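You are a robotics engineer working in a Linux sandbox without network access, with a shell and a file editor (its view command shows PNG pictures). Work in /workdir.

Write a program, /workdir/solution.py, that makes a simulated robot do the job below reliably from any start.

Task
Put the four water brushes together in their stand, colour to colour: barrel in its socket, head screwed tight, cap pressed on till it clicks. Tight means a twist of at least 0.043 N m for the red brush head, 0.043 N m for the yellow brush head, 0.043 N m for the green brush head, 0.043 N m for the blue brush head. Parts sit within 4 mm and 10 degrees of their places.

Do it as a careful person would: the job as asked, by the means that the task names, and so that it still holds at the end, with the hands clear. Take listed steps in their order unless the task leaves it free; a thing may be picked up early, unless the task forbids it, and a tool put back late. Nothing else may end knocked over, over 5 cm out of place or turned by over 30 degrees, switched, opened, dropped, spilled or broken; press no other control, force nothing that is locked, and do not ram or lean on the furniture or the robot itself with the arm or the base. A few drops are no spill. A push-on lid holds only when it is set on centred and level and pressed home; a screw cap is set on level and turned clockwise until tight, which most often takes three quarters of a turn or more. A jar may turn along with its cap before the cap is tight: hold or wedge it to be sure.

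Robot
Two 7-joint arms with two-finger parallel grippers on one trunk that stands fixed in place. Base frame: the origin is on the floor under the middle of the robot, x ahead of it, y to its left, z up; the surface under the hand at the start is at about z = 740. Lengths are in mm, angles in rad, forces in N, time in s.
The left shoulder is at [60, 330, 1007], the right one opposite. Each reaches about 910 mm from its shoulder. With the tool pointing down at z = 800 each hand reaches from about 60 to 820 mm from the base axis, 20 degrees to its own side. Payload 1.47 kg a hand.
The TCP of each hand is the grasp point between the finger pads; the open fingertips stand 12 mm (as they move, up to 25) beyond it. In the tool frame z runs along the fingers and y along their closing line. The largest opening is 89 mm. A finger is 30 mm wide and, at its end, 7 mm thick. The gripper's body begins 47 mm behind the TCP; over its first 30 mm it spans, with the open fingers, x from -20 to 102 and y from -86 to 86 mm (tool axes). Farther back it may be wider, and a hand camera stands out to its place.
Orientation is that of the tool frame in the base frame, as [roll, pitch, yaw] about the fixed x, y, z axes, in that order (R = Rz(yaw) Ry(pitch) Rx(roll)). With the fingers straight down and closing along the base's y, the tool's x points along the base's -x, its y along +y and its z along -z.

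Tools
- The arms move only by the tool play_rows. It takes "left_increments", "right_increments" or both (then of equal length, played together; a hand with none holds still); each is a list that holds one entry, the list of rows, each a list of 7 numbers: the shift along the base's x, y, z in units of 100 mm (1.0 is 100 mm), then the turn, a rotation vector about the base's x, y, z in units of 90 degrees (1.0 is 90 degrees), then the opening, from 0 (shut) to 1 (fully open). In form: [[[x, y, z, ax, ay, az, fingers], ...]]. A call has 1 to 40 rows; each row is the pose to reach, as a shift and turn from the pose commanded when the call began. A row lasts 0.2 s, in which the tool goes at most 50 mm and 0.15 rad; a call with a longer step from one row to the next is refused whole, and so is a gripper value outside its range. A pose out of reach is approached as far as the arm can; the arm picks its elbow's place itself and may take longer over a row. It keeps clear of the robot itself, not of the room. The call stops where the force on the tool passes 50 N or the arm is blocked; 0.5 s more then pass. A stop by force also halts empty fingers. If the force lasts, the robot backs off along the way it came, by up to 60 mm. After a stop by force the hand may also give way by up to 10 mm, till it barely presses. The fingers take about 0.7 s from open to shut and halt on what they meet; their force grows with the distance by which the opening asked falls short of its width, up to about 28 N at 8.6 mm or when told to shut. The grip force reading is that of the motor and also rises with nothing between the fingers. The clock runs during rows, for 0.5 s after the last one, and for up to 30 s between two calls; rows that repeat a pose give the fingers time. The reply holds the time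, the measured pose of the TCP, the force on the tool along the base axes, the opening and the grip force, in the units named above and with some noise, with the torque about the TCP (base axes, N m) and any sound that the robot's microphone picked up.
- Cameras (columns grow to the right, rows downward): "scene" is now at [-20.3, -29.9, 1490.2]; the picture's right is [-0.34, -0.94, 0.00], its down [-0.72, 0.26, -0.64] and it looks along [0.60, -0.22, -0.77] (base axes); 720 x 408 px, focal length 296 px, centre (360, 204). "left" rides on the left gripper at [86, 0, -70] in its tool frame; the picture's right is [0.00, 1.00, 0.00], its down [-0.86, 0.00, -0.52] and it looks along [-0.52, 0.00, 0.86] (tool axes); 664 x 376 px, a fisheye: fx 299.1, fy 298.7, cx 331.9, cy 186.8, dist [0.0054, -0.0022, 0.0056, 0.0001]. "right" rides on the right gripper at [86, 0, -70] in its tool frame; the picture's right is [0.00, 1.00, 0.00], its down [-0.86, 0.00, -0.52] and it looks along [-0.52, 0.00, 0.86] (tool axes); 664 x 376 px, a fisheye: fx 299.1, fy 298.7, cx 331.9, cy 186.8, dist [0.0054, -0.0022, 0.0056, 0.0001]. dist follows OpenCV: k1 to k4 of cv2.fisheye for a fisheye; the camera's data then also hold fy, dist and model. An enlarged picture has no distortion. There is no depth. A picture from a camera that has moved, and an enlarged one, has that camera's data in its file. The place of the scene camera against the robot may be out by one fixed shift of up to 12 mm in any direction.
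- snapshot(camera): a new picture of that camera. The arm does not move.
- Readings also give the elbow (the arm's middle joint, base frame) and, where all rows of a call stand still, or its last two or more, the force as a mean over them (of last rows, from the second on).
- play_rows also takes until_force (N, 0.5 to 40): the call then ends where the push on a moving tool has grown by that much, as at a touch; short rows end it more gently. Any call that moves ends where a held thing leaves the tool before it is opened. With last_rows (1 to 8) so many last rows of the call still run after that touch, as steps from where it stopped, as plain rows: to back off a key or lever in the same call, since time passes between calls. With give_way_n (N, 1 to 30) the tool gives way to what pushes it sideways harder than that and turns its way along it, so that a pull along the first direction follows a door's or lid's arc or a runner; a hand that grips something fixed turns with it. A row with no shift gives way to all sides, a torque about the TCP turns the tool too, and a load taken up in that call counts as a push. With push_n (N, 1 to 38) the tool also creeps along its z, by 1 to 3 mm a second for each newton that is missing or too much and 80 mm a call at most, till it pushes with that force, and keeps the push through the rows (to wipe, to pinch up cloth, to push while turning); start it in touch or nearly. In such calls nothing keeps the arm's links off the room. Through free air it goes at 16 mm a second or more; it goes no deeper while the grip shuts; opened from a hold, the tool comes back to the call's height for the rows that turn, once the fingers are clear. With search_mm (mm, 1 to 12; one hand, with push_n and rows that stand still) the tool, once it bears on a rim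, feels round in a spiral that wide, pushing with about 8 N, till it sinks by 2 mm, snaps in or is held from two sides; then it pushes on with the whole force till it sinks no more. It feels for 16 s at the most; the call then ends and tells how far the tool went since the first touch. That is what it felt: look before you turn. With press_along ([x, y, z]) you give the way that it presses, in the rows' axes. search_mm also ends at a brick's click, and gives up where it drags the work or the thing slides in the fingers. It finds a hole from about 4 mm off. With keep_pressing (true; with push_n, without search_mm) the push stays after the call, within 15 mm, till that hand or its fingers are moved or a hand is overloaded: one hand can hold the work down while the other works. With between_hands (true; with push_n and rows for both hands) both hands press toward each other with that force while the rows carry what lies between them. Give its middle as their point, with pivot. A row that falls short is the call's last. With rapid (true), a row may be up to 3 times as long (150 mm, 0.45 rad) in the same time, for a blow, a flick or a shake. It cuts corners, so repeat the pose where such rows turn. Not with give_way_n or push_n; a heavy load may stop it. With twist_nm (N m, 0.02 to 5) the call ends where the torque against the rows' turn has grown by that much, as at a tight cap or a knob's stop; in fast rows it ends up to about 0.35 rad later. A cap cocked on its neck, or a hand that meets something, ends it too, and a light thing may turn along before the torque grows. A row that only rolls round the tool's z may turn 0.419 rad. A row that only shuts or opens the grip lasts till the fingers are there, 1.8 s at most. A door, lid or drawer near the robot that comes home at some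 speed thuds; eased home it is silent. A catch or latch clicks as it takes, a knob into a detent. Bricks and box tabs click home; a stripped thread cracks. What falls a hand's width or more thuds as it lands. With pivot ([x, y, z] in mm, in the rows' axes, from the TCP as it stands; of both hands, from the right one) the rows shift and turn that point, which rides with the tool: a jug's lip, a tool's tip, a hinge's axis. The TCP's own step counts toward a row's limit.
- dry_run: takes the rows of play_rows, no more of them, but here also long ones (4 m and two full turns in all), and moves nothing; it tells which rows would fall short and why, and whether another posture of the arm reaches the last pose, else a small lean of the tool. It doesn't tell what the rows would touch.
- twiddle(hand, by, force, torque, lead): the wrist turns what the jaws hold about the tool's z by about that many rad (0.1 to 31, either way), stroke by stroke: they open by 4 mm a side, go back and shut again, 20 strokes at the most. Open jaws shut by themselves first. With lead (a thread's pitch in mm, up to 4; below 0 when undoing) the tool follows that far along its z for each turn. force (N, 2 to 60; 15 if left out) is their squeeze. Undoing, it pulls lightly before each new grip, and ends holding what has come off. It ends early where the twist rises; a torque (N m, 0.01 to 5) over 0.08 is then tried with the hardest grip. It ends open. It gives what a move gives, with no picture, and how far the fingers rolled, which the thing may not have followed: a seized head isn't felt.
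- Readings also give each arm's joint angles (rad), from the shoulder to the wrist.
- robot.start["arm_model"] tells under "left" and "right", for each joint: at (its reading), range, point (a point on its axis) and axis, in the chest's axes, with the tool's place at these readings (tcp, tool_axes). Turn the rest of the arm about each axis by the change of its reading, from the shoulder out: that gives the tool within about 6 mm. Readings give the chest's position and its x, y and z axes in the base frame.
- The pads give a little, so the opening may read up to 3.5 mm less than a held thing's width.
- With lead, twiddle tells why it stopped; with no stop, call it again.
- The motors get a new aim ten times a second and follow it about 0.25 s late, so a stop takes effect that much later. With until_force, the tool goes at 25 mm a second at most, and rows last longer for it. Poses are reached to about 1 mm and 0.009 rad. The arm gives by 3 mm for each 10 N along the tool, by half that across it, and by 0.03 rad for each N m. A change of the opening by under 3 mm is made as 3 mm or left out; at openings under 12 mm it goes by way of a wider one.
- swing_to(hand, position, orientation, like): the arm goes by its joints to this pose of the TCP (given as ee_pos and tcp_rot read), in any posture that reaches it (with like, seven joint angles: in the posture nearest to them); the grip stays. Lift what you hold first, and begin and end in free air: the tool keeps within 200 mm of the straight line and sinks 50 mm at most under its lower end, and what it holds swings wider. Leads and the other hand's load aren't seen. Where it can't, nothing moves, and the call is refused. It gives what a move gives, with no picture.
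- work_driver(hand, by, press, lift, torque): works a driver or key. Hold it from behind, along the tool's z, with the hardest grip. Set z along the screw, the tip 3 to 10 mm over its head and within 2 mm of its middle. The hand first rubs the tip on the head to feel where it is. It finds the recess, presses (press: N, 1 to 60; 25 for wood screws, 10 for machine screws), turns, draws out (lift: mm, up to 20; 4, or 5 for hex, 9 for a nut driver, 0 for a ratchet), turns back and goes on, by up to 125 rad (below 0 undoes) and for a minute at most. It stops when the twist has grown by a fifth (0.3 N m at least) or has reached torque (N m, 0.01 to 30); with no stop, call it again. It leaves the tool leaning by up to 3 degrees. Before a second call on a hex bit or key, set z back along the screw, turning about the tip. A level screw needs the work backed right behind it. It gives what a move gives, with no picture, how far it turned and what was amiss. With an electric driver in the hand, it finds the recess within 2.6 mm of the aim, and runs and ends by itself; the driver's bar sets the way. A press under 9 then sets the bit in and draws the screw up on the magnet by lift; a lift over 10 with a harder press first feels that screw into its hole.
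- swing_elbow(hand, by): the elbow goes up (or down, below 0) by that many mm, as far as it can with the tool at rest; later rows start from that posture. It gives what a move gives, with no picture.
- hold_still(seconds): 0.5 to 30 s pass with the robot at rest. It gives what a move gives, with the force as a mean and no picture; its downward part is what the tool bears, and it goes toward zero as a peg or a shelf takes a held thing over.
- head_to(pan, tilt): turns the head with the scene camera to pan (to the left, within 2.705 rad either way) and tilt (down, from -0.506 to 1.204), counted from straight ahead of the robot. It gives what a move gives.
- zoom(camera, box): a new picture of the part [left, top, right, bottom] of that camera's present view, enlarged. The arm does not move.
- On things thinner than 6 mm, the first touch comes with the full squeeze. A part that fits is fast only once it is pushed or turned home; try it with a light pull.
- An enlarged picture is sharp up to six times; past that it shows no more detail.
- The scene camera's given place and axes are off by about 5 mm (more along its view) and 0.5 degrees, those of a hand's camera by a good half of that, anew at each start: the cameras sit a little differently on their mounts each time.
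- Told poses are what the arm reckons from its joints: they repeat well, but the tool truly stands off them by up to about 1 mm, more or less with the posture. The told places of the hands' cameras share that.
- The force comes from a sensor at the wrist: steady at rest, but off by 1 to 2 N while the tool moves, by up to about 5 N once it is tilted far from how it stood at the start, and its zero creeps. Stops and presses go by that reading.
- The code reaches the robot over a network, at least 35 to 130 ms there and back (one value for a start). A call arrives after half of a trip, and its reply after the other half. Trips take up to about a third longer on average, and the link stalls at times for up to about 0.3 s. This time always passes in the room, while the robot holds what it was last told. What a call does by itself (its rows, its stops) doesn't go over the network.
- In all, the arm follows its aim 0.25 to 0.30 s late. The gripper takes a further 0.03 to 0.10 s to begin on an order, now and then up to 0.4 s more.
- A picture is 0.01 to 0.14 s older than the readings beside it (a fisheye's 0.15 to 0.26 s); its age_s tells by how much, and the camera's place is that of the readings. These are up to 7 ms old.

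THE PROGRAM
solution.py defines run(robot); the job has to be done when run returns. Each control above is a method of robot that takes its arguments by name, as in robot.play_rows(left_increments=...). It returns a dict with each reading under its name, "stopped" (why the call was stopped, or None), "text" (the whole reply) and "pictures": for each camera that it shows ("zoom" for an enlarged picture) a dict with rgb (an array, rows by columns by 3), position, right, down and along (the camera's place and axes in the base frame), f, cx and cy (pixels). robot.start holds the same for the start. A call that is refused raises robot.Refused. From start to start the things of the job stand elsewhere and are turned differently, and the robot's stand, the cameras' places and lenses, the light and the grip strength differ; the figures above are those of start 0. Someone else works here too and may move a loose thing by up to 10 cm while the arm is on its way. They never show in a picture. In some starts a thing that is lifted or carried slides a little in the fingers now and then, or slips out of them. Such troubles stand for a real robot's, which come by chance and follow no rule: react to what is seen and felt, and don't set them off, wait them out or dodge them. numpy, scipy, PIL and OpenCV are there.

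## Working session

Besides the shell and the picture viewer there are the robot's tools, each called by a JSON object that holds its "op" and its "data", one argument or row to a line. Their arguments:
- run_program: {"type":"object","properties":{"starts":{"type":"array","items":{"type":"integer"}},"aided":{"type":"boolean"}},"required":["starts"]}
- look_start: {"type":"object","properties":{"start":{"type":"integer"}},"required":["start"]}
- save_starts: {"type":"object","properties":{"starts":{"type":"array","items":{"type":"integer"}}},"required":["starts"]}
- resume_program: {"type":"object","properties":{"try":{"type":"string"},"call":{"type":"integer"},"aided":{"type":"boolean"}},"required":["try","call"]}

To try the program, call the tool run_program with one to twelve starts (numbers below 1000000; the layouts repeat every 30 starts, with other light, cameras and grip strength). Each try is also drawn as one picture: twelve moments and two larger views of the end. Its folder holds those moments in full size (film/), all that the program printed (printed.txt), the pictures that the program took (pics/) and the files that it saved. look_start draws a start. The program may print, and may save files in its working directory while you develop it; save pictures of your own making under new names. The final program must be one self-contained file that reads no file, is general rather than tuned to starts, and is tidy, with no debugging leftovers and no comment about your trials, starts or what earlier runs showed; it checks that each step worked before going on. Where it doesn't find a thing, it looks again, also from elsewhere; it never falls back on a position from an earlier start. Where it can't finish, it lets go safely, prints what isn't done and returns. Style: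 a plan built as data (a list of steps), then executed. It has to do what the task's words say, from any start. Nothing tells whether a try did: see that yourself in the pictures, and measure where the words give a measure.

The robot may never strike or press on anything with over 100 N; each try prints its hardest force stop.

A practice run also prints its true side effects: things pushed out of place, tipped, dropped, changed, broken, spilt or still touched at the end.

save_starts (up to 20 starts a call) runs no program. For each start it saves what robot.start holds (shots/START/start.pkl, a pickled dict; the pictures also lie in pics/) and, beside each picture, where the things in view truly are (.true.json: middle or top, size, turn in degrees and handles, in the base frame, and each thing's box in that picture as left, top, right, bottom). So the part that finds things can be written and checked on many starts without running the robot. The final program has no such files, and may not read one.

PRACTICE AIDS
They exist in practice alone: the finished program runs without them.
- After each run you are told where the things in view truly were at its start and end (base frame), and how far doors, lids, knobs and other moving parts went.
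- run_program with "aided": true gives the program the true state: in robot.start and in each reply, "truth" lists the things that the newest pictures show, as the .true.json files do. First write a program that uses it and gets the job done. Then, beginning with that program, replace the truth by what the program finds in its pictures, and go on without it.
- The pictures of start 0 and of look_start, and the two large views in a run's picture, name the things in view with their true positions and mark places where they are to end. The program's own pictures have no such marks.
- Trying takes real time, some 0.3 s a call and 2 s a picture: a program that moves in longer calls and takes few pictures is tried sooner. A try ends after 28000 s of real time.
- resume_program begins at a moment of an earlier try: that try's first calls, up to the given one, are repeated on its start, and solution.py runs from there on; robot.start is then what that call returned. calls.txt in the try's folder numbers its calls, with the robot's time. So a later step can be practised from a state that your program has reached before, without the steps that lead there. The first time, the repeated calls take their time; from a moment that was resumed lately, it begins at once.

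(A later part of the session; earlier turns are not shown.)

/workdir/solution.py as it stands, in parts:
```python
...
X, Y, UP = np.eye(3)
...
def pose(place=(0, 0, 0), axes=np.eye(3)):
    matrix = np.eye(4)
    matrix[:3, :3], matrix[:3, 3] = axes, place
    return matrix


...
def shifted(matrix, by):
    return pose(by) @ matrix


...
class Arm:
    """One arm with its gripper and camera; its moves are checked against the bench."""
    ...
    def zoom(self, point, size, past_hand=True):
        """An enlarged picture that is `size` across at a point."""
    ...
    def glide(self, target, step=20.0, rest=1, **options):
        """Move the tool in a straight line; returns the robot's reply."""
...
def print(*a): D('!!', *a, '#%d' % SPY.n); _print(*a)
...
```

```bash
cd /workdir && cat src/c_fit.py src/d_bench.py
```

```text
# ------------------------------------------------------------------ outlines

Piece = namedtuple("Piece", "look corners")  # a convex solid of one look; with no look it only hides edges
Fit = namedtuple("Fit", "pose agreement seen")  # shares of the outline that match, and that are in view


def solid(*sections):
    """Corners of a solid along z from its sections: (z, radius, straight half length in x, the same in y)."""
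    around = np.array([heading(angle) for angle in np.radians(np.arange(3.75, 360, 7.5))])
    return np.concatenate([around * radius + np.sign(around) * [*(straight or (0, 0)), 0] + z * UP
                           for z, radius, *straight in sections])


def outline(corners, eye, count):
    """Points spread along the outline of a convex solid as an eye sees it, and their outward normals."""
    local = (corners - eye) @ frame(corners.mean(0) - eye, X)
    flat = local[:, :2] / local[:, 2:]
    ring = cv2.convexHull(flat.astype(np.float32) * 1000, returnPoints=False)[:, 0]
    ring = np.r_[ring, ring[0]]
    along = np.r_[0, np.cumsum(norm(np.diff(flat[ring], axis=0)) + 1e-12)]
    places = np.interp((np.arange(count) + 0.5) / count * along[-1], along, np.arange(len(ring)))
    edge = places.astype(int)
    start, way = corners[ring[edge]], corners[ring[edge + 1]] - corners[ring[edge]]
    points = start + way * (places - edge)[:, None]
    return points, unit(np.cross(way, points - eye))


def edges(view, look, points, normals, reach):
    """How far along each normal the look ends, and whether it clearly does so within reach."""
    grain = view.grain(points[0])
    reach = max(reach, 2.5 * grain)
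    step, wide = max(grain * 0.7, reach / 12), 5
    count = int(reach / step) + wide
    colours = view.colours(points[:, None] + normals[:, None] * (np.arange(-count, count) + 0.5)[:, None] * step)
    sums = np.pad(np.cumsum(likeness(colours, look), 1), ((0, 0), (1, 0)))
    falls = (2 * sums[:, wide:-wide] - sums[:, :-2 * wide] - sums[:, 2 * wide:]) / wide
    start = np.argmax(falls - np.linspace(-0.3, 0.3, falls.shape[1]) ** 2, 1)
    window = np.take_along_axis(colours, (start[:, None] + np.arange(2 * wide))[..., None], 1)
    inner, outer = window[:, :2].mean(1), window[:, -2:].mean(1)
    change = outer - inner
    if look in COLOURS:  # shading on the part must not count
        change -= 0.9 * unit(inner) * np.sum(change * unit(inner), 1, keepdims=True)
    share = np.einsum("nkc,nc->nk", outer[:, None] - window, change) / (np.sum(change * (outer - inner), 1) + 1)[:, None]
    return (start - count + np.clip(share, 0, 1).sum(1)) * step, falls[np.arange(len(points)), start] > 0.4


def misses(pieces, matrix, view, reach, screens):
    """For each point of a shape's outlines: its place and normal, the way to the edge, the trust in that, if it shows."""
    table = []
    for look, corners in (piece for piece in pieces if piece.look):
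        points, normals = outline(apply(matrix, corners), view.eye, int(np.ptp(corners, axis=0).max() * 1.2) + 16)
        shown = view.shows(points + normals * 1.5, screens)
        for other in pieces:
            if other.corners is not corners:
                shown &= ~within_outline(points + normals * 0.7, apply(matrix, other.corners), view.eye)
        offsets, found = edges(view, look, points, normals, reach)
        table.append((points, normals, offsets, (found & shown) * (0.4 if look == "white" else 1.0), shown))
    return [np.concatenate(column) for column in zip(*table)]


def fit(pieces, start, views, slack, reach=5.0, screens=(), doubt=0.7):
    """Move a shape till its outlines lie on the edges in the views.

    `slack` tells how far it may shift along, and turn about, the axes that it starts with;
    `doubt` how far the view of it may be shifted in each picture.  All edges may also lie a little in or out.
    """
    matrix, axes = start, start[:3, :3]
    pivot = np.concatenate([piece.corners for piece in pieces if piece.look]).mean(0)
    stiffness = 1 / np.square([*slack, *np.repeat(doubt * np.ones(len(views)), 2), 0.1])
    moved = np.zeros(len(stiffness))
    for reach in np.maximum(reach * np.array([1, 0.8, 0.5, 0.3, 0.2, 0.1]), 0.9):
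        middle, table = apply(matrix, pivot), []
        for index, view in enumerate(views):
            sideways, own = frame(middle - view.eye, X)[:, :2], slice(6 + 2 * index, 8 + 2 * index)
            seen_at = shifted(matrix, sideways @ moved[own])
            points, normals, offsets, trust, shown = misses(pieces, seen_at, view, reach, screens)
            rates = np.zeros((len(points), len(moved)))
            rates[:, :3], rates[:, 3:6] = normals @ axes, np.cross(points - middle, normals) @ axes
            rates[:, own], rates[:, -1] = normals @ sideways, 1
            table.append((rates, offsets - moved[-1], trust, shown, view.grain(points)))
        rates, offsets, trust, shown, grain = map(np.concatenate, zip(*table))
        left = offsets
        for spread in np.maximum(reach * np.array([[1], [0.5], [0.3], [0.2]]), 0.6 * grain):
            weighted = rates.T * trust / (1 + (left / spread) ** 2) ** 2 / (0.5 + grain) ** 2
            change = np.linalg.solve(weighted @ rates + np.diag(stiffness), weighted @ offsets - stiffness * moved)
            left = offsets - rates @ change
        moved += change
        matrix = pose(middle + axes @ change[:3], turn(axes @ change[3:6])) @ pose(-middle) @ matrix
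    matched = np.sum((trust > 0) * np.exp(-(left / (0.3 + grain)) ** 2))
    return Fit(matrix, matched / max(shown.sum(), 20), shown.mean())


def best_fit(fits):
    return max(fits, key=lambda found: found.agreement * found.seen ** 0.5)


def within_outline(points, corners, eye):
    """Which points an eye sees in line with a convex solid."""
    rim, normals = outline(corners, eye, 24)
    return ((points - eye) @ normals.T).max(1) < 0


def finger_pieces(opening):
    """The ends of both fingers in the tool frame: a pad on a slightly larger plate."""
    flat = pose([0, 0, fingertip(opening) - 18], frame(-Y, X))
    layers = (0, 11.5, 13.9), (2.5, 12.4, 14.6), (6.8, 12.4, 14.6)
    return [Piece("dark", apply(flat, solid(*((side * (opening / 2 + out), 3.4, x, y) for out, x, y in layers))))
            for side in (1, -1)]


class Vote:
    """How far several views agree that each cell of a box has a given look."""

    def __init__(self, views, low, high, step, screens=()):
        self.low, self.step = np.array(low, float), step
        self.cells = np.stack(np.meshgrid(*(np.arange(a, b + 0.1, step) for a, b in zip(low, high)), indexing="ij"), -1)
        sheet = self.cells.reshape(len(self.cells), -1, 3)
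        shown = np.array([view.shows(sheet, screens) for view in views])
        self.colours = np.concatenate([view.colours(sheet)[mask] for view, mask in zip(views, shown)])
        self.shown = shown.reshape((-1,) + self.cells.shape[:-1])
        self.votes = {}

    def each(self, look):
        votes = np.zeros(self.shown.shape, np.float32)
        votes[self.shown] = likeness(self.colours, look)
        return votes

    def of(self, look):
        if look not in self.votes:
            self.votes[look] = self.each(look).sum(0) / np.maximum(self.shown.sum(0), 1.25)
        return self.votes[look]

    def ranked(self, centres, axes, probes, least):
        """Unlike poses, the best first, at which the probes (look, weight, points) meet their looks."""
        centres = centres[::1 + len(centres) // 4000]
        score = np.zeros((len(centres), len(axes)))
        shape = np.array(self.cells.shape[:-1])
        base = np.round((centres - self.low) / self.step).astype(int)
        for look, weight, points in probes:
            votes = self.of(look)
            for point in points:
                index = base[:, None] + np.round(axes @ point / self.step).astype(int)
                score += votes.flat[np.ravel_multi_index(np.moveaxis(index, -1, 0), shape, "clip")] * weight / len(points)
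        score -= 0.15 * (np.abs(axes[:, 2, 2]) - np.abs(axes[:, 2, 2]).min())  # things rather lie than stand
        while score.size and score.max() > least:
            centre, way = np.unravel_index(np.argmax(score), score.shape)
            yield pose(centres[centre], axes[way])
            alike = np.sum(axes * axes[way], (1, 2)) > 2.4
            score[np.ix_(norm(centres - centres[centre]) < 12, alike)] = -np.inf


# --------------------------------------------------------------------- parts

Kind = namedtuple("Kind", [
    "body", "white",  # sections of the coloured and of the white solid
    "rods",  # (from, to, radius, spread in x) that cover the part
    "handle", "leans",  # where along it, and at which slants in degrees, it is held for mounting
    "mouth", "rest", "seat"])  # its base's height above the table as it enters, when let go, and when fast
KINDS = {
    "barrel": Kind([(0, 3.5, 3.9, 0.8), (4, 6, 3.9, 0.8), (92, 6, 3.9, 0.8), (96, 4.4, 3.9, 0.8)], [(96, 3.9), (102.7, 3.9)],
                   [(2, 94, 7, 3), (94, 103, 4.3, 0)], (82, 86, 72), (35, 45, 25, 55), 40, 8, 8),
    "head": Kind([(0, 8.3), (2, 8.75), (14.2, 8.75), (15.8, 8.2)], [(15.8, 4.95), (24, 4.95), (33.8, 2.7)],
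                 [(0, 16, 8.6, 0), (16, 30, 5, 0), (30, 49, 2.7, 0)], (10, 12, 14), (45, 38, 53, 65), 111, 107.7, 104),
    "cap": Kind([(0, 7.3), (41.9, 7.3), (43.8, 4.8)], [],
                [(0, 44, 7.5, 0)], (28, 20, 36), (35, 45, 25, 15, 55), 153, 120.5, 119)}
LYING = np.array([frame(way, np.cross(way, UP)) for rise in np.radians([0, 20, -20, 45, -45, 85, -85])
                  for angle in np.linspace(0, 2 * np.pi, int(35 * np.cos(rise) ** 3) + 1, endpoint=False)
                  for way in [heading(angle) * np.cos(rise) + UP * np.sin(rise)]])


class Part:
    """A barrel, head or cap.  Its z runs from the end that goes down in the finished brush."""

    def __init__(self, colour, kind):
        self.colour, self.kind = colour, kind
        body, white, self.rods, self.handle, self.leans, self.mouth, self.rest, self.seat = KINDS[kind]
        self.pieces = [Piece(look, solid(*sections)) for look, sections in ((colour, body), ("white", white)) if sections]
        self.length, self.width = body[-1][0], 2 * sum(self.rods[0][2:])  # of the coloured body
        self.height = self.rods[-1][1]
        self.pose = None  # None while it is held, or its place isn't known
        self.mounted = self.fast = False
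        self.missed = False  # it was left in the stand, but not seen there at the last look

    def __str__(self):
        return f"{self.colour} {self.kind}"

    def middle(self):
        return apply(self.pose, UP * self.length / 2)

    def blocks(self, matrix):
        return [block(matrix, UP * (low + high) / 2, [spread, 0, (high - low - radius) / 2], radius)
                for low, high, radius, spread in self.rods]

    def balls(self, matrix):
        return np.array([(*apply(matrix, UP * z), radius + spread) for low, high, radius, spread in self.rods
                         for z in np.linspace(low + radius, high - radius / 2, 1 + int((high - low) / radius))])

    def reversed(self, matrix):
        return matrix @ pose(UP * self.length, about(0, np.pi))

    def fit(self, start, views, screens, doubt=0.7):
        """The better fit of the part lying at a pose this way round or the other."""
        fits = [fit(self.pieces, way, views, (6, 6, 6, 0.3, 0.3, 0.01), 5.0, screens, doubt)
                for way in (start, self.reversed(start))]
        return fits[int(fits[1].agreement > fits[0].agreement + 0.02)]

    def search(self, views, vote, screens):
        """The best fit of the part wherever it could fill the cells of its colour; None if there are none."""
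        half = self.length / 2
        inside = [4.5 * side + UP * z for side in (X, Y, -X, -Y) for z in np.linspace(3 - half, half - 3, 4)]
        probes = [(self.colour, 1, inside), (self.colour, -0.5, np.outer([-half - 9, -half - 5, half + 5, half + 9], UP))]
        probes += [("white", 0.3, np.outer(np.linspace(half + 3, corners[-1, 2] - half - 3, 3), UP))
                   for _, corners in self.pieces[1:]]
        centres = vote.cells[vote.of(self.colour) > 0.6]
        centres = centres[distance(centres, screens) > 4.5] if len(centres) else centres
        fits = []
        for guess in itertools.islice(vote.ranked(centres, LYING, probes, 0.45), 14):
            fits.append(self.fit(guess @ pose(-UP * half), views, screens))
            if len(fits) >= 4 and best_fit(fits).agreement > 0.65:
                break
        return best_fit(fits + [self.fit(lying(best_fit(fits).pose), views, screens)]) if fits else None


# --------------------------------------------------------------------- bench

STAND_TOP, BOARD_TOP = TABLE + 40, TABLE + 8
SOCKETS = {colour: np.array([along, 6.2, 0]) for colour, along in zip(COLOURS, (-84, -28, 28, 84))}
DOTS = [Piece(colour, solid((0, 8.4)) + socket - 26 * Y) for colour, socket in SOCKETS.items()]
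LEVEL = (8, 8, 1, 0.003, 0.003, 0.1)  # slack for things that stand flat
MAP_LOW, MAP_HIGH = (180, -700), (1000, 400)


def lying(matrix):
    """The same place of a part, with its y turned as far down as it goes."""
    return pose(matrix[:3, 3], frame(matrix[:3, 2], np.cross(matrix[:3, 2], UP) + 1e-9))


def rim(half, inset):
    """Points round a rectangle, a little inside it."""
    a, b = np.array(half) - inset
    return np.array([(x, y, 0) for x in np.linspace(-a, a, 8) for y in (-b, b)]
                    + [(x, y, 0) for x in (-a, a) for y in np.linspace(-b, b, 5)[1:-1]])


def yaws(low, high, step):
    return about(2, np.radians(np.arange(low, high, step)))


def levelled(matrix, height):
    return pose([*matrix[:2, 3], height], frame(UP, matrix[:3, 0]))


def layer(views, height, step, screens=()):
    return Vote(views, [*MAP_LOW, height], [*MAP_HIGH, height], step, screens)


class Bench:
    """What stands on the table and round it."""

    def __init__(self, wall):
        self.wall, here = wall, np.eye(4)
        self.table = block(here, [700, 0, TABLE - 300], [620, 900, 300])
        self.trunk = [block(here, [-80, 0, 900], [0, 0, 650], 70)]
        self.trunk += [block(here, [x, y, 700], [0, 0, 170], 62) for x, y, _ in SHOULDER.values()]
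        self.unseen = [block(here, [600, 0, TABLE], [400, 900, 170]), block(here, [1050, 0, TABLE], [180, 900, 280])]
        self.boards, self.cards, self.clutter = [], [], []
        self.stand = None  # the pose of the middle of its top
        self.bare = np.zeros((0, 3))  # places with free table all round
        self.parts = {(colour, kind): Part(colour, kind) for kind in KINDS for colour in COLOURS}

    def stand_blocks(self):
        return [] if self.stand is None else [block(self.stand, -20 * UP, [115, 36, 20])]

    def supports(self):
        return [self.table, *self.boards, *self.stand_blocks()]

    def loose(self):
        return [part for part in self.parts.values() if not part.mounted and part.pose is not None]

    def part_blocks(self, *without):
        return [one for part in self.parts.values() if part.pose is not None and part not in without
                for one in part.blocks(part.pose)]

    def blocks(self, *without):
        wall = block(np.eye(4), [400, self.wall - 500, 1000], [1500, 500, 1000])
        return [wall, *self.trunk, *self.unseen, *self.cards, *self.clutter, *self.supports(), *self.part_blocks(*without)]

    def screens(self, *without):
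        return self.cards + self.stand_blocks() + self.part_blocks(*without)

    def seat(self, part):
        """The part's pose in the finished brush: on the part under it as last measured, else on the stand."""
        seat, under = self.stand @ pose(SOCKETS[part.colour] + UP * (TABLE + part.seat - STAND_TOP)), self.under(part)
        if under and under.mounted:
            seat[:3, 3] = apply(under.pose, UP * (part.rest - under.seat)) + UP * (part.seat - part.rest)
        return seat

    def landmarks(self):
        """The stand's dots and what shows of the parts in it, as pieces in its frame."""
        return DOTS + [Piece(part.colour, np.maximum(apply(inv(self.stand) @ part.pose, part.pieces[0].corners), [-999, -999, 0]))
                       for part in self.parts.values() if part.mounted]

    def brush(self, part):
        return [other for other in self.parts.values() if other.colour == part.colour]

    def under(self, part):
        """The part that this one goes onto; None for a barrel."""
        return self.parts.get((part.colour, {"head": "barrel", "cap": "head"}.get(part.kind)))

    def move_stand(self, stand):
        stand = levelled(stand, STAND_TOP)
        for part in self.parts.values():
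            if part.mounted:
                part.pose = stand @ inv(self.stand) @ part.pose
        self.stand = stand

    def settled(self, part, matrix):
        """A measured pose, raised or lowered a little so that the part rests on what is under it."""
        rings = part.pieces[0].corners.reshape(-1, 48, 3)
        skin = np.concatenate([np.linspace(rings[:-1], rings[1:], 20).reshape(-1, 3), [UP * part.height]])
        gap = distance(apply(matrix, skin), self.supports()).min() - 0.15
        return shifted(matrix, -UP * gap) if abs(gap) < 5 else matrix

    # Mapping from pictures taken high above the table

    def map(self, views, held=()):
        self.find_stand(views)
        self.find_boards(views)
        floor = layer(views, TABLE, 2.0, self.stand_blocks())
        self.find_wall(floor)
        self.find_cards(floor)
        self.find_parts(views, held)
        self.find_clutter(floor)
        self.unseen = []

    def find_stand(self, views):
        vote, first = layer(views, STAND_TOP, 3.0), DOTS[0].corners.mean(0)
        probes = [(look, 0.25, corners[::12] * 0.4 + corners.mean(0) * 0.6 - first) for look, corners in DOTS]
        probes += [("white", 0.5, rim((115, 36), 6) - first)]
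        guesses = vote.ranked(vote.cells[vote.of(DOTS[0].look) > 0.2], yaws(0, 360, 1.5), probes, 0.6)
        for guess in itertools.islice(guesses, 3):
            found = fit(DOTS, guess @ pose(-first), views, LEVEL)
            if found.agreement > 0.35:
                return self.move_stand(found.pose)
        raise Trouble("the stand is not to be seen")

    def find_boards(self, views):
        """The barrels' board has two rails, the long board a row of pegs."""
        vote = layer(views, BOARD_TOP, 4.0, self.stand_blocks())
        rails = [([0, y, 0], [96, 4, 9], 0) for y in (-26, 26)]
        pegs = [([x, 0, 0], [0.7, 0.7, 7.5], 3) for x in np.linspace(-164.5, 164.5, 8)]
        self.boards = []
        for half, fittings in ((110, 65), rails), ((195, 35), pegs):
            probes = [("board", 1, rim(half, 7)), ("board", -1, rim(half, -7)), ("board", 0.3, rim(half, 20))]
            for guess in itertools.islice(vote.ranked(vote.cells[vote.of("board") > 0.5], yaws(0, 180, 2), probes, 0.5), 1):
                shape = [Piece("board", solid((-6, 0.1, *half), (0, 0.1, *half)))]
                top = levelled(fit(shape, guess, views, LEVEL, 8.0, self.stand_blocks()).pose, BOARD_TOP)
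                self.boards += [block(top, -10 * UP, [*half, 10])] + [block(top, *fitting) for fitting in fittings]

    def find_wall(self, floor):
        """The wall rises just behind the table's edge."""
        ys, wood = floor.cells[0, :, 0, 1], np.median(floor.of("table")[70:270, :, 0], 0)
        steps = np.convolve(wood, np.r_[np.ones(8), -np.ones(8)] / 8, "same") * (np.abs(ys - self.wall) < 25)
        if steps.max() > 0.3:
            self.wall = ys[np.argmax(steps)] - 2

    def find_cards(self, floor):
        """The instruction cards lean back from a foot edge that faces the robot."""
        across = np.linspace(-200, 200, 21)
        probes = [("white", 1, [(x, y, 0) for x in (2, 6, 14) for y in across]),
                  ("table", 1, [(x, y, 0) for x in (-4, -10) for y in across]),
                  ("table", 0.2, [(12, y, 0) for y in (-228, -216, 216, 228)])]
        edge = floor.cells[(floor.of("white") > 0.4) & (np.roll(floor.of("table"), 3, 0) > 0.4)]
        self.cards = []
        for _ in range(2):
            for foot in itertools.islice(floor.ranked(edge, yaws(-10, 10, 0.5), probes, 0.9), 1):
                self.cards.append(block(foot @ pose(axes=about(1, np.radians(35))), [59, 0, 165], [60, 218, 170]))
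                edge = edge[np.abs(edge[:, 1] - foot[1, 3]) > 400]

    def find_parts(self, views, held):
        wanted = [part for part in self.parts.values() if (part.missed or not part.mounted) and part not in held]
        for part in self.loose():
            part.pose = None
        vote = Vote(views, [*MAP_LOW, TABLE + 4], [*MAP_HIGH, TABLE + 56], 4.0, self.stand_blocks() + self.part_blocks())
        for part in sorted(wanted, key=lambda part: -part.length):
            found = part.search(views, vote, self.screens())
            if found and found.agreement > (0.55 if part.mounted else 0.4):
                part.pose = self.settled(part, found.pose)
                part.mounted = part.fast = part.missed = False

    def find_clutter(self, floor):
        """Box in whatever else hides the table, and note where the table is bare."""
        cells, table = floor.cells[:, :, 0], floor.of("table")[:, :, 0]
        known = hidden(cells, np.array([400, 0, 5000]), self.cards + self.boards) | (cells[..., 1] < self.wall + 15)
        for card in self.cards:
            known |= apply(inv(card.pose), cells)[..., 0] > -55
        known |= distance(cells + 6 * UP, self.boards + self.screens()) < 14
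        other = (table < 0.35) & ~known & (floor.shown.sum(0)[:, :, 0] > 1) & (cells[..., 0] > 300)
        other = cv2.morphologyEx(other.astype(np.uint8), cv2.MORPH_OPEN, np.ones((5, 5)))
        count, labels = cv2.connectedComponents(cv2.morphologyEx(other, cv2.MORPH_CLOSE, np.ones((9, 9))))
        self.clutter = []
        for patch in (labels == label for label in range(1, count)):
            middle, size, angle = cv2.minAreaRect(cells[patch][:, :2].astype(np.float32))
            height = 24 if floor.of("board")[:, :, 0][patch].mean() > 0.5 else 55
            self.clutter.append(block(pose([*middle, TABLE], about(2, np.radians(angle))), 0 * UP,
                                      [size[0] / 2 + 2, size[1] / 2 + 2, height]))
        wood = cv2.morphologyEx((floor.each("table").max(0)[:, :, 0] > 0.4).astype(np.uint8), cv2.MORPH_CLOSE, np.ones((25, 25)))
        inland = cv2.erode(wood, np.ones((65, 65)), borderValue=0) > 0
        self.bare = cells[::10, ::10][inland[::10, ::10]]
```

```bash
cd /workdir && cat dev/debug.py dev/summ.py dev/pk.py dev/ed.py; ls runs | tail -8; ls runs/028_start0 | head -20; nproc
```

```text
# ---- development aids
import pickle, time, traceback
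np.set_printoptions(precision=1, suppress=True, linewidth=200)
_run = run
LOG = []
def D(*a): open('debug.txt', 'a').write(' '.join(f'{x:.2f}' if isinstance(x, float) else str(x) for x in a) + '\n')
class Spy:
    def __init__(s, robot): s.r = robot; s.Refused = robot.Refused; s.start = robot.start; s.n = 0; s.truth = {}; s.t = 0; s.pics = 0
    def __getattr__(s, n):
        def f(**k):
            s.n += 1
            try: r = getattr(s.r, n)(**k)
            except s.Refused as e: D('   REFUSED', n, str(e)[:150]); raise
            s.t = r.get('time', s.t); s.pics += n in ('zoom', 'snapshot')
            for t in r.get('truth', []): s.truth[t['name']] = t
            if r.get('stopped') or r.get('heard') or 'out of reach' in r.get('text', ''):
                D('   #%d' % s.n, n, str(r.get('stopped'))[:60], r.get('heard', ''), 'OUT OF REACH' * ('out of reach' in r['text']))
            if 'search_mm' in k: D('   search:', [l for l in r['text'].split('\n') if not l.startswith(('left', 'right', 'chest', 'head', 'time'))])
            return r
        return f
def err(part, M):
    t = SPY.truth.get(f'{part.colour} brush {part.kind}')
    return '' if t is None else f"err {apply(M, UP * part.height / 2) - t['centre']} tilt {np.degrees(np.arccos(M[2, 2])):.0f}/{t['tilt']}"
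_fit = fit; LAST = []
def fit(*a, **k):
    f = _fit(*a, **k); LAST.append((f, a)); del LAST[:-40]; return f
def picture(tag, f, pieces, views):
    ims = []
    for v in views:
        im = np.ascontiguousarray(v.rgb[..., ::-1]).copy()
        for p in [p for p in pieces if p.look]:
            for x, y in v.pixels(outline(apply(f, p.corners), v.eye, 70)[0]): cv2.circle(im, (int(x * 4), int(y * 4)), 5, (0, 255, 255), -1, cv2.LINE_AA, 2)
        ims.append(cv2.resize(im, (int(im.shape[1] * 400 / im.shape[0]), 400), interpolation=cv2.INTER_AREA))
    cv2.imwrite(f'd{SPY.n:04d}_{tag}.jpg', np.hstack(ims))
def wrap(cls, name, before=None, after=None):
    raw = cls.__dict__[name]; static = isinstance(raw, staticmethod); f = raw.__func__ if static else raw
    def g(*a, **k):
        b = a if static else a[1:]
        memo = before(*b, **k) if before else None
        r = None
        try:
            r = f(*a, **k); return r
        finally:
            if after: after(memo, r, *b, **k)
    setattr(cls, name, staticmethod(g) if static else g)
def a_stand(m, r, views, *x):
    f, a = LAST[-1]; t = SPY.truth.get('brush stand')
    D('  stand ag', float(f.agreement), 'seen', float(f.seen), 'moved', (f.pose - a[1])[:3, 3], 'err', t and f.pose[:2, 3] - t['centre'][:2])
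    if f.agreement < 0.6: picture('stand', f.pose, a[0], views)
def a_mounted(m, r, part, views, *x, **k):
    f, a = LAST[-1]; D('  mounted', part, 'ag', float(f.agreement), 'seen', float(f.seen), 'moved', (f.pose - a[1])[:3, 3], 'z', float(f.pose[2, 3]), err(part, f.pose))
    picture('mounted', f.pose, a[0], views)
def a_loose(m, r, part, views):
    f = _fit(part.pieces, part.pose, views, (.01,) * 6, 1, JOB.bench.screens(part))
    D('  loose', part, 'ag', float(f.agreement), 'moved', part.middle() - m, err(part, part.pose)); picture('loose', part.pose, part.pieces, views)
def a_grip(m, r, arm, view):
    f, a = LAST[-2]; g = LAST[-1][0]; M = arm.tool @ arm.grip; d = inv(a[1]) @ M
    D('  grip ag', float(f.agreement), float(g.agreement), 'base moved', d[:3, 3], 'turn', np.degrees(turn_between(np.eye(4), d)), err(arm.load, M)); picture('grip', M, a[0], a[2])
def a_pick(m, p, part, *x):
    D('  pick', part, p and f'{p.arm.side} {p.hold.way} m{p.hold.margin} cost {p.cost:.1f} depth {-apply(p.hold.grip, 0 * UP)[1] * 0:.0f}'[:-8], 'cpu', time.process_time() - m)
wrap(Job, 'check_stand', None, a_stand); wrap(Job, 'check_mounted', None, a_mounted); wrap(Job, 'check_loose', lambda p, v: p.middle(), a_loose)
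wrap(Job, 'check_grip', None, a_grip); wrap(Job, 'choose_pick', lambda *a: time.process_time(), a_pick)
wrap(Job, 'insert', None, lambda m, r, arm, part, way: D('  insert', arm.side, 'angle %.0f' % np.degrees(way.angle), 'cost', float(way.cost), 'back/side/up', np.array([way.back, way.side, UP]) @ (arm.tool[:3, 3] - way.tool[:3, 3]), 'F', arm.force, 'w', arm.width))
wrap(Job, 'lay_down', lambda arm: D('  lay down', arm.load, '#%d' % SPY.n))
wrap(Job, 'survey', lambda: D(' survey #%d' % SPY.n), lambda m, r: D('  missing', [str(p) for p in JOB.bench.parts.values() if p.pose is None], [(a.offset, bool(a.calibrated)) for a in JOB.arms]))
wrap(Job, 'attempt', lambda step: D(step.name, '#%d' % SPY.n, 't', float(SPY.t)))
_call = Arm.call; TW = [0, 0]
def call(arm, control, **k):
    r = _call(arm, control, **k)
    if control == 'twiddle':
        TW[0] += r['fingers rolled']; TW[1] = max(TW[1], norm(arm.force))
        if r['stopped']: D('  twiddled', arm.side, float(TW[0]), 'maxF', float(TW[1]), 'z', arm.tool[2, 3], 'room', float(joint_room(arm.q))); TW[:] = 0, 0
    return r
Arm.call = call
_init = Job.__init__
def init(self, robot):
    global JOB; JOB = self; _init(self, robot)
Job.__init__ = init
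_print = print
def print(*a): D('!!', *a, '#%d' % SPY.n); _print(*a)
def run(robot):
    global SPY; SPY = Spy(robot); t0 = time.time()
    try: _run(SPY)
    except Exception: D(traceback.format_exc()); raise
    finally: D('end calls', SPY.n, 'pics', SPY.pics, 'wall', time.time() - t0, 'cpu', time.process_time())
import sys,glob,re,numpy as np
for d in sorted(glob.glob(f'/workdir/runs/{sys.argv[1]}_start*'),key=lambda d:int(d.split('start')[1])):
    L=open(d+'/debug.txt').read().split('\n'); f=lambda pat:[float(m.group(1)) for l in L for m in [re.search(pat,l)] if m]
    mn=lambda pat:'%.2f'%min(f(pat)+[9])
    print('==',d.split('/')[-1],'min ag: stand',mn(r'stand ag (\S+)'),'mounted',mn(r'mounted.* ag (\S+)'),'loose',mn(r'loose.* ag (\S+)'),'grip',mn(r'grip ag (\S+)'),'| staged',sum('lay down' in l for l in L),'refused',sum('REFUSED' in l for l in L),'tw',f(r'twiddled \S+ (\S+)'),[l for l in L if l.startswith('end')])
    step=''; ins=[]
    for l in L:
        if l and l[0] not in ' !': step=l
        if 'insert' in l:
            v=[float(x) for x in re.search(r'up \[(.*?)\]',l).group(1).split()]
            if 'head' in step or abs(v[0])+abs(v[1])>2 or v[2]>2: ins.append(step.split(' #')[0].split()[-1][0]+l.split()[1][0]+str(v).replace(' ',''))
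        if l.startswith('!!') or 'Error' in l or 'OUT OF' in l or ('missing' in l and '[]' not in l): print('  ',l[:150])
    print('   ins',*ins)
import cv2,glob,numpy as np,sys
def pack(ims,W=2400):
    rows=[[]]
    for i in ims:
        if sum(j.shape[1] for j in rows[-1])+i.shape[1]>W: rows.append([])
        rows[-1].append(i)
    return np.vstack([np.pad(np.hstack(r),((0,0),(0,W-sum(j.shape[1] for j in r)),(0,0))) for r in rows])
ims=[]
for a in sys.argv[1:]:
    r,s,ns=a.split(':')
    for n in ns.split(','):
        lo,hi=(n.split('-')*2)[:2]
        for f in sorted(glob.glob(f'/workdir/runs/{r}_start{s}/d*.jpg')):
            if int(lo)<=int(f.split('/')[-1][1:5])<=int(hi):
                im=cv2.imread(f); cv2.putText(im,s+' '+f.split('/')[-1][1:-4],(5,25),0,0.8,(255,0,255),2); ims.append(im)
cv2.imwrite('/workdir/pics/m1.png',cv2.resize(pack(ims),None,fx=0.62,fy=0.62,interpolation=cv2.INTER_AREA))
def edit(p,*pairs):
    p='/workdir/'+p; s=open(p).read()
    for a,b in zip(pairs[::2],pairs[1::2]):
        if isinstance(a,tuple): i=s.index(a[0]); j=s.index(a[1],i); s=s[:i]+b+s[j:]
        else: assert s.count(a)==1,(p,a,s.count(a)); s=s.replace(a,b)
    open(p,'w').write(s)
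025_start8
025_start9
026_start0
026_start9
027_start9
028_start0
028_start4
028_start9
calls.txt
d0031_loose.jpg
d0046_grip.jpg
d0048_grip.jpg
d0057_mounted.jpg
d0063_loose.jpg
d0076_grip.jpg
d0078_grip.jpg
d0084_mounted.jpg
d0094_loose.jpg
d0111_grip.jpg
d0113_grip.jpg
d0119_mounted.jpg
d0127_loose.jpg
d0143_grip.jpg
d0145_grip.jpg
d0151_mounted.jpg
d0157_loose.jpg
d0170_grip.jpg
d0170_mounted.jpg
2
```

```bash
cd /workdir && grep -n -A14 "set on the blue cap" runs/028_start0/debug.txt | head -30; grep -n -A22 "^press the blue cap" runs/028_start0/debug.txt | head -40; grep -n -A8 "^press the red cap" runs/028_start0/debug.txt | head -12; echo; grep -n -A14 "set on the yellow cap" runs/028_start9/debug.txt | head -24;  grep -n -A12 "^press the yellow cap" runs/028_start9/debug.txt | head -24
```

```text
198:set on the blue cap #614 t 1214.80
199-  pick blue cap right (35, 0, -14, 0, 0) m2 cost 5.5  cpu 0.41
200-  loose blue cap ag 0.95 moved [ 1.  -0.1 -0.4] err [ 0.6  0.9 -0.6] tilt 90/90
201-  pick blue cap right (15, 0, -14, 0, 0) m0.7 cost 10.3  cpu 1.22
202-   #626 play_rows stopped in row 8 (right hand): the force on the tool changed  
203-  stand ag 0.55 seen 0.28 moved [-2.2 -0.6 -0.1] err [-0.8 -0.2]
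204-  grip ag 0.34 0.34 base moved [-0.   0.  -0.6] turn [-0.  0.  0.] err [0.  1.  0.5] tilt 0/1
205-  mounted blue head ag 0.51 seen 0.75 moved [ 1.8  0.1 -1.2] z 842.78 err [-1.  -1.2 -0.7] tilt 0/0
206-  grip ag 0.46 0.47 base moved [-0.   0.  -0.5] turn [-0.  0.  0.] err [ 0.1  0.9 -0.7] tilt 0/1
207-  mounted blue head ag 0.57 seen 0.74 moved [-0.1  0.2 -0.2] z 842.57 err [-1.1 -0.9 -0.9] tilt 0/0
208-  insert right angle 105 cost 0.60 back/side/up [-0.1 -0.3  1.2] F [0.4 0.4 1. ] w 14.70
209-   #640 play_rows None snap 
210-  mounted blue cap ag 0.94 seen 0.85 moved [-0.1  0.1 -0.1] z 858.92 err [-1.3 -0.9 -1.1] tilt 0/0
211-press the blue cap home #643 t 1258.80
212-  stand ag 0.40 seen 0.29 moved [ 0.2  1.  -0.1] err [-0.5  0.8]
211:press the blue cap home #643 t 1258.80
212-  stand ag 0.40 seen 0.29 moved [ 0.2  1.  -0.1] err [-0.5  0.8]
213-  mounted blue cap ag 0.49 seen 0.72 moved [-0.3  0.3  0. ] z 858.94 err [-0.7  0.3 -1.1] tilt 0/0
214-!! press the blue cap home: the blue cap did not click #655
215- survey #655
216-  missing [] [(array([ 1.8, -1.2,  3.4]), True), (array([ 1.2, -1.4,  3.1]), True)]
217-  stand ag 0.70 seen 0.68 moved [-0.   0.7 -1.3] err [0.2 0.4]
218-  mounted blue cap ag 0.49 seen 0.72 moved [-0.9 -0.2  0. ] z 858.96 err [-0.5  0.7 -1. ] tilt 0/0
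219-!! press the blue cap home: the blue cap did not click #687
220- survey #687
221-  missing [] [(array([ 1.8, -1.2,  3.4]), True), (array([ 1.2, -1.4,  3.1]), True)]
222-  stand ag 0.70 seen 0.66 moved [ 0.5  0.5 -1.3] err [ 0.2 -0.2]
223-  mounted blue cap ag 0.48 seen 0.74 moved [ 1.   0.3 -0. ] z 858.95 err [-0.3  0.5 -1. ] tilt 0/0
224-!! press the blue cap home: the blue cap did not click #719
225- survey #719
226-  missing [] [(array([ 1.8, -1.2,  3.4]), True), (array([ 1.2, -1.4,  3.1]), True)]
227-  stand ag 0.63 seen 0.66 moved [ 0.5  0.6 -0.6] err [ 0.4 -0.2]
228-  mounted blue cap ag 0.50 seen 0.72 moved [-1.5  0.6  0. ] z 858.98 err [-0.7  0.  -1. ] tilt 1/0
229-!! press the blue cap home: the blue cap did not click #753
230- survey #753
231-  missing [] [(array([ 1.8, -1.2,  3.4]), True), (array([ 1.2, -1.4,  3.1]), True)]
232-  stand ag 0.60 seen 0.48 moved [ 0.7  2.7 -0.6] err [0.2 1.2]
233-  mounted blue cap ag 0.46 seen 0.75 moved [ 0.2 -2.5 -0. ] z 858.96 err [ 0.  -0.1 -1. ] tilt 1/0
152:press the red cap home #502 t 1045.80
153-  stand ag 0.66 seen 0.49 moved [ 0.6  0.4 -0.2] err [ 1.7 -1.3]
154-  mounted red cap ag 0.96 seen 0.72 moved [0.7 0.3 0. ] z 861.34 err [-0.   0.3  1.3] tilt 0/0
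155-   #510 play_rows None snap 
156-set on the yellow cap #512 t 1061.30
157-  pick yellow cap right (25, 1, 0, 0, 0) m4.5 cost 0.9 cpu 0.41
158-  loose yellow cap ag 0.99 moved [-0.4  3.  -0.7] err [ 0.3 -0.2 -0.5] tilt 90/90
159-  pick yellow cap right (25, 1, 0, 0, 0) m4.5 cost 1.0 cpu 0.58
160-  lay down yellow cap #527

217:set on the yellow cap #845 t 1481.70
218-  pick yellow cap right (35, 0, 0, 0, 0) m4.5 cost 1.2  cpu 0.58
219-  loose yellow cap ag 0.95 moved [ 0.3  1.9 -0.4] err [0.6 2.1 0.5] tilt 109/109
220-  pick yellow cap right (35, 0, 0, 0, 0) m4.5 cost 1.2  cpu 0.62
221-  stand ag 0.54 seen 0.72 moved [ 0.9 -2.  -1.1] err [-2.4 -1.9]
222-  grip ag 0.63 0.74 base moved [ 0.2  0.  -0.9] turn [ 0.  -0.4 -0. ] err [-0.8  0.6 -1.5] tilt 0/1
223-  mounted yellow head ag 0.55 seen 0.68 moved [ 1.9  0.7 -1.4] z 842.61 err [ 0.1 -1.5 -0.9] tilt 0/0
224-  grip ag 0.55 0.66 base moved [-0.1 -0.   0.4] turn [-0.   0.2  0. ] err [-0.7  0.8 -1.2] tilt 0/1
225-  mounted yellow head ag 0.50 seen 0.68 moved [-0.1  0.2 -0.1] z 842.50 err [ 0.  -1.3 -1. ] tilt 0/0
226-  insert right angle 135 cost 0.45 back/side/up [0.3 0.5 0.1] F [ 1.2 -0.2  1.7] w 14.80
227-   #876 play_rows None snap 
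228-  mounted yellow cap ag 0.93 seen 0.87 moved [-0.1 -0.1 -1.6] z 857.38 err [-0.1 -0.4 -2.6] tilt 0/0
229-press the yellow cap home #879 t 1530.00
230-  stand ag 0.48 seen 0.69 moved [-0.3  0.3 -0.7] err [-2.7 -1.6]
231-  mounted yellow cap ag 0.92 seen 0.71 moved [-0.8  0.7  0.1] z 857.47 err [-0.8  0.4 -2.5] tilt 0/0
229:press the yellow cap home #879 t 1530.00
230-  stand ag 0.48 seen 0.69 moved [-0.3  0.3 -0.7] err [-2.7 -1.6]
231-  mounted yellow cap ag 0.92 seen 0.71 moved [-0.8  0.7  0.1] z 857.47 err [-0.8  0.4 -2.5] tilt 0/0
232-!! press the yellow cap home: the yellow cap did not click #891
233- survey #891
234-  missing [] [(array([-1.9,  0.3,  4.1]), True), (array([ 0.8,  1.7, -5.1]), True)]
235-  stand ag 0.60 seen 0.52 moved [ 0.2  0.2 -0.5] err [-1.2  0.7]
236-  mounted yellow cap ag 0.85 seen 0.74 moved [-0.6 -3.5  0.1] z 857.61 err [-0.3 -0.7 -2.4] tilt 0/0
237-!! press the yellow cap home: the yellow cap did not click #931
238- survey #931
239-  missing [] [(array([-1.9,  0.3,  4.1]), True), (array([ 0.8,  1.7, -5.1]), True)]
240-  stand ag 0.51 seen 0.71 moved [-0.9 -1.7 -1.3] err [-1.9 -0.4]
241-  mounted yellow cap ag 0.86 seen 0.76 moved [-0.1  1.7  0. ] z 857.65 err [-1.  -0.2 -2.3] tilt 0/0
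```

```bash
cd /workdir && grep -n -B14 -m1 REFUSED runs/028_start4/debug.txt; grep -n "^ *53[0-9]\|^ *52[5-9]" runs/028_start4/calls.txt | cut -c1-420
```

```text
1-make room round the stand #0 t 0.00
2- survey #0
3-  missing [] [(array([-0.7,  1.7,  4.6]), True), (array([2.1, 0. , 4.5]), True)]
4-stand the red barrel #24 t 26.40
5-  pick red barrel right (35, 0, 0, 0, 0) m4.5 cost 3.1  cpu 0.33
6-  loose red barrel ag 0.92 moved [-1.6 -1.2 -0. ] err [ 0.5 -0.3  0.1] tilt 90/90
7-  pick red barrel right (35, 0, 0, 0, 1) m4.5 cost 3.8  cpu 0.35
8:   REFUSED swing_to it found no way there; nothing moved
525:525 947.4 s swing_to
526:526 947.6 s snapshot
527:527 948.7 s swing_to
528:528 950.2 s swing_to
529:529 952.9 s play_rows
530:530 954.5 s swing_to
531:531 954.6 s snapshot
532:532 956.5 s swing_to
533:533 958.5 s swing_to
534:534 958.5 s snapshot
535:535 960.6 s swing_to
536:536 962.7 s play_rows
537:537 964.0 s swing_to
538:538 964.1 s snapshot
539:539 966.7 s swing_to
```

```bash
cd /workdir && ls runs/028_start0 | grep -v "^d0" ; cat runs/028_start0/printed.txt | head -20; sed -n '636,657p' runs/028_start0/calls.txt; sed -n '503,513p' runs/028_start0/calls.txt; grep -n "snap" runs/028_start*/debug.txt; ls runs/028_start0/pics | tail -5; ls runs/028_start0/film
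```

```text
calls.txt
debug.txt
film
film.png
pics
printed.txt
solution.py
set on the green head: the green barrel is not to be seen in its place
set on the green head: the green barrel is not to be seen in its place
press the blue cap home: the blue cap did not click
press the blue cap home: the blue cap did not click
press the blue cap home: the blue cap did not click
press the blue cap home: the blue cap did not click
press the blue cap home: the blue cap did not click
press the blue cap home: the blue cap did not click
Not done: press the blue cap home
636 1268.7 s play_rows
637 1271.9 s play_rows
638 1272.9 s play_rows
639 1276.6 s play_rows
640 1277.8 s play_rows
641 1279.3 s play_rows
642 1281.0 s swing_to
643 1282.8 s play_rows
644 1285.0 s swing_to
645 1285.1 s snapshot
646 1287.7 s swing_to
647 1287.8 s snapshot
648 1289.1 s swing_to
649 1289.2 s snapshot
650 1291.1 s swing_to
651 1291.2 s snapshot
652 1293.6 s swing_to
653 1295.4 s play_rows
654 1297.1 s swing_to
655 1297.2 s snapshot
656 1299.6 s swing_to
657 1299.7 s snapshot
503 1059.9 s play_rows
504 1061.3 s play_rows
505 1064.1 s swing_to
506 1065.4 s play_rows
507 1068.2 s swing_to
508 1070.5 s swing_to
509 1072.0 s swing_to
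510 1073.0 s play_rows
511 1073.1 s zoom
512 1074.8 s play_rows
513 1074.9 s zoom
runs/028_start0/debug.txt:155:   #510 play_rows None snap 
runs/028_start0/debug.txt:181:   #576 play_rows None snap 
runs/028_start0/debug.txt:197:   #612 play_rows None snap 
runs/028_start0/debug.txt:209:   #640 play_rows None snap 
runs/028_start4/debug.txt:303:   #751 play_rows None snap 
runs/028_start4/debug.txt:318:   #793 play_rows None snap 
runs/028_start9/debug.txt:216:   #843 play_rows None snap 
runs/028_start9/debug.txt:227:   #876 play_rows None snap 
runs/028_start9/debug.txt:280:   #1169 play_rows None snap 
901_right.png
903_right.json
903_right.png
905_right.json
905_right.png
00_0s.png
01_63s.png
02_98s.png
03_158s.png
04_221s.png
05_353s.png
06_494s.png
07_756s.png
08_890s.png
09_1102s.png
10_1289s.png
11_1579s.png
```

```bash
cd /workdir && grep -n "REFUSED\|^[a-z!]" runs/028_start4/debug.txt | awk '{k=$2$3; if (k==p) c++; else {if(c)print "   x"c; c=0; print}; p=k}' | cut -c1-150 | head -70
```

```text
1:make room round the stand #0 t 0.00
4:stand the red barrel #24 t 26.40
8:   REFUSED swing_to it found no way there; nothing moved
16:stand the yellow barrel #59 t 98.30
27:stand the green barrel #88 t 136.70
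43:stand the blue barrel #136 t 215.50
54:set on the red head #165 t 253.90
69:screw the red head tight #211 t 317.40
74:set on the yellow head #233 t 426.40
87:screw the yellow head tight #274 t 480.80
92:set on the green head #297 t 591.40
103:   REFUSED swing_to it found no way there; nothing moved
   x1
108:!! set on the green head: the green barrel is not to be seen in its place #347
   x2
122:   REFUSED swing_to it found no way there; nothing moved
   x15
156:!! set on the green head: the green head would not go on #503
158:   REFUSED swing_to it found no way there; nothing moved
163:!! set on the green head: the green barrel is not to be seen in its place #533
165:   REFUSED swing_to it found no way there; nothing moved
   x15
182:!! set on the green head: no free way for the right arm #564
183:set on the blue head #564 t 950.20
185:   REFUSED swing_to it found no way there; nothing moved
   x13
200:!! set on the blue head: no free way for the right arm #582
202:   REFUSED swing_to it found no way there; nothing moved
   x13
217:!! set on the blue head: no free way for the right arm #599
219:   REFUSED swing_to it found no way there; nothing moved
   x11
232:!! set on the blue head: no free way for the right arm #621
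234:   REFUSED swing_to it found no way there; nothing moved
   x5
241:!! set on the blue head: no free way for the right arm #636
243:   REFUSED swing_to it found no way there; nothing moved
   x13
258:!! set on the blue head: no free way for the right arm #653
260:   REFUSED swing_to it found no way there; nothing moved
   x13
275:!! set on the blue head: no free way for the right arm #670
276:set on the red cap #670 t 992.70
278:   REFUSED swing_to it found no way there; nothing moved
   x7
300:press the red cap home #745 t 1097.90
304:set on the yellow cap #753 t 1108.90
315:press the yellow cap home #785 t 1153.90
319:draw the hands back #795 t 1169.00
320:!! Not done: set on the green head; screw the green head tight; set on the blue head; screw the blue head tight; set on the green cap; press the g
321:end calls 796 pics 169 wall 693.62 cpu 112.44
```

```bash
cd /workdir && grep -c REFUSED runs/028_start0/debug.txt; awk '$2>1240 && $2<1282' runs/028_start0/calls.txt | tr '\n' ';'; echo; awk '$2>940 && $2<951' runs/028_start4/calls.txt | tr '\n' ';'; sed -n '156,166p' runs/028_start4/debug.txt; ls runs/028_start4/pics | awk -F_ '$1>500 && $1<545' | grep png | tr '\n' ' '
```

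```text
14
615 1241.6 s swing_to;616 1241.7 s snapshot;617 1244.5 s play_rows;618 1244.6 s zoom;619 1246.1 s play_rows;620 1246.2 s zoom;621 1246.3 s zoom;622 1247.6 s play_rows;623 1247.7 s zoom;624 1248.9 s play_rows;625 1253.3 s play_rows;626 1254.8 s play_rows;627 1256.0 s play_rows;628 1256.1 s zoom;629 1258.8 s play_rows;630 1260.4 s play_rows;631 1262.3 s play_rows;632 1262.3 s snapshot;633 1262.7 s zoom;634 1264.0 s play_rows;635 1267.6 s play_rows;636 1268.7 s play_rows;637 1271.9 s play_rows;638 1272.9 s play_rows;639 1276.6 s play_rows;640 1277.8 s play_rows;641 1279.3 s play_rows;642 1281.0 s swing_to;
519 940.6 s swing_to;520 940.6 s snapshot;521 943.1 s swing_to;522 943.1 s snapshot;523 944.3 s swing_to;524 944.4 s snapshot;525 947.4 s swing_to;526 947.6 s snapshot;527 948.7 s swing_to;528 950.2 s swing_to;!! set on the green head: the green head would not go on #503
 survey #504
   REFUSED swing_to it found no way there; nothing moved
  missing ['green head'] [(array([-0.7,  1.7,  4.6]), True), (array([2.1, 0. , 4.5]), True)]
  stand ag 0.50 seen 0.61 moved [-1.4 -1.8 -0.3] err [-0.2 -1.7]
  grip ag 0.36 0.37 base moved [0.  0.  0.4] turn [ 0.  -0.1 -0. ] err [ 0.7 -0.8  0.1] tilt 0/4
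  mounted green barrel ag 0.29 seen 0.26 moved [-0.4 -4.8 -0.8] z 745.45 err [-0.1 -6.9 -2.1] tilt 0/0
!! set on the green head: the green barrel is not to be seen in its place #533
 survey #534
   REFUSED swing_to it found no way there; nothing moved
   REFUSED swing_to it found no way there; nothing moved
501_right.png 503_zoom.png 505_zoom.png 506_zoom.png 508_zoom.png 
```

```bash
cd /workdir && cat > dev/exp_press.py <<'EOF'

def run(robot):
    np.set_printoptions(precision=1, suppress=True, linewidth=200)
    r = robot.start
    print({k: v for k, v in r.items() if k.startswith('right') or k in ('heard', 'stopped')})
    side = 'right'
    arm = Arm(robot, side, None, 1.0); arm.opening = 0
    t0 = arm.tool.copy()
    for z in np.arange(932, 912, -1.5):
        rep = arm.glide(pose([*t0[:2, 3], z], t0[:3, :3]), 3, rest=2)
        print(z, arm.tool[:3, 3], arm.force, arm.width, rep.get('heard'), rep['stopped'])
        if abs(arm.force[2]) > 30: break
    rep = robot.zoom(camera='right', box=[232, 140, 432, 340])
    print([t for t in rep['truth'] if 'blue' in t['name']])
    arm.glide(shifted(arm.aim, 30 * UP))
    rep = robot.zoom(camera='right', box=[232, 140, 432, 340])
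    print([t for t in rep['truth'] if 'blue' in t['name']])
EOF
cat src/*.py dev/exp_press.py > solution.py
```

```text
(no output)
```

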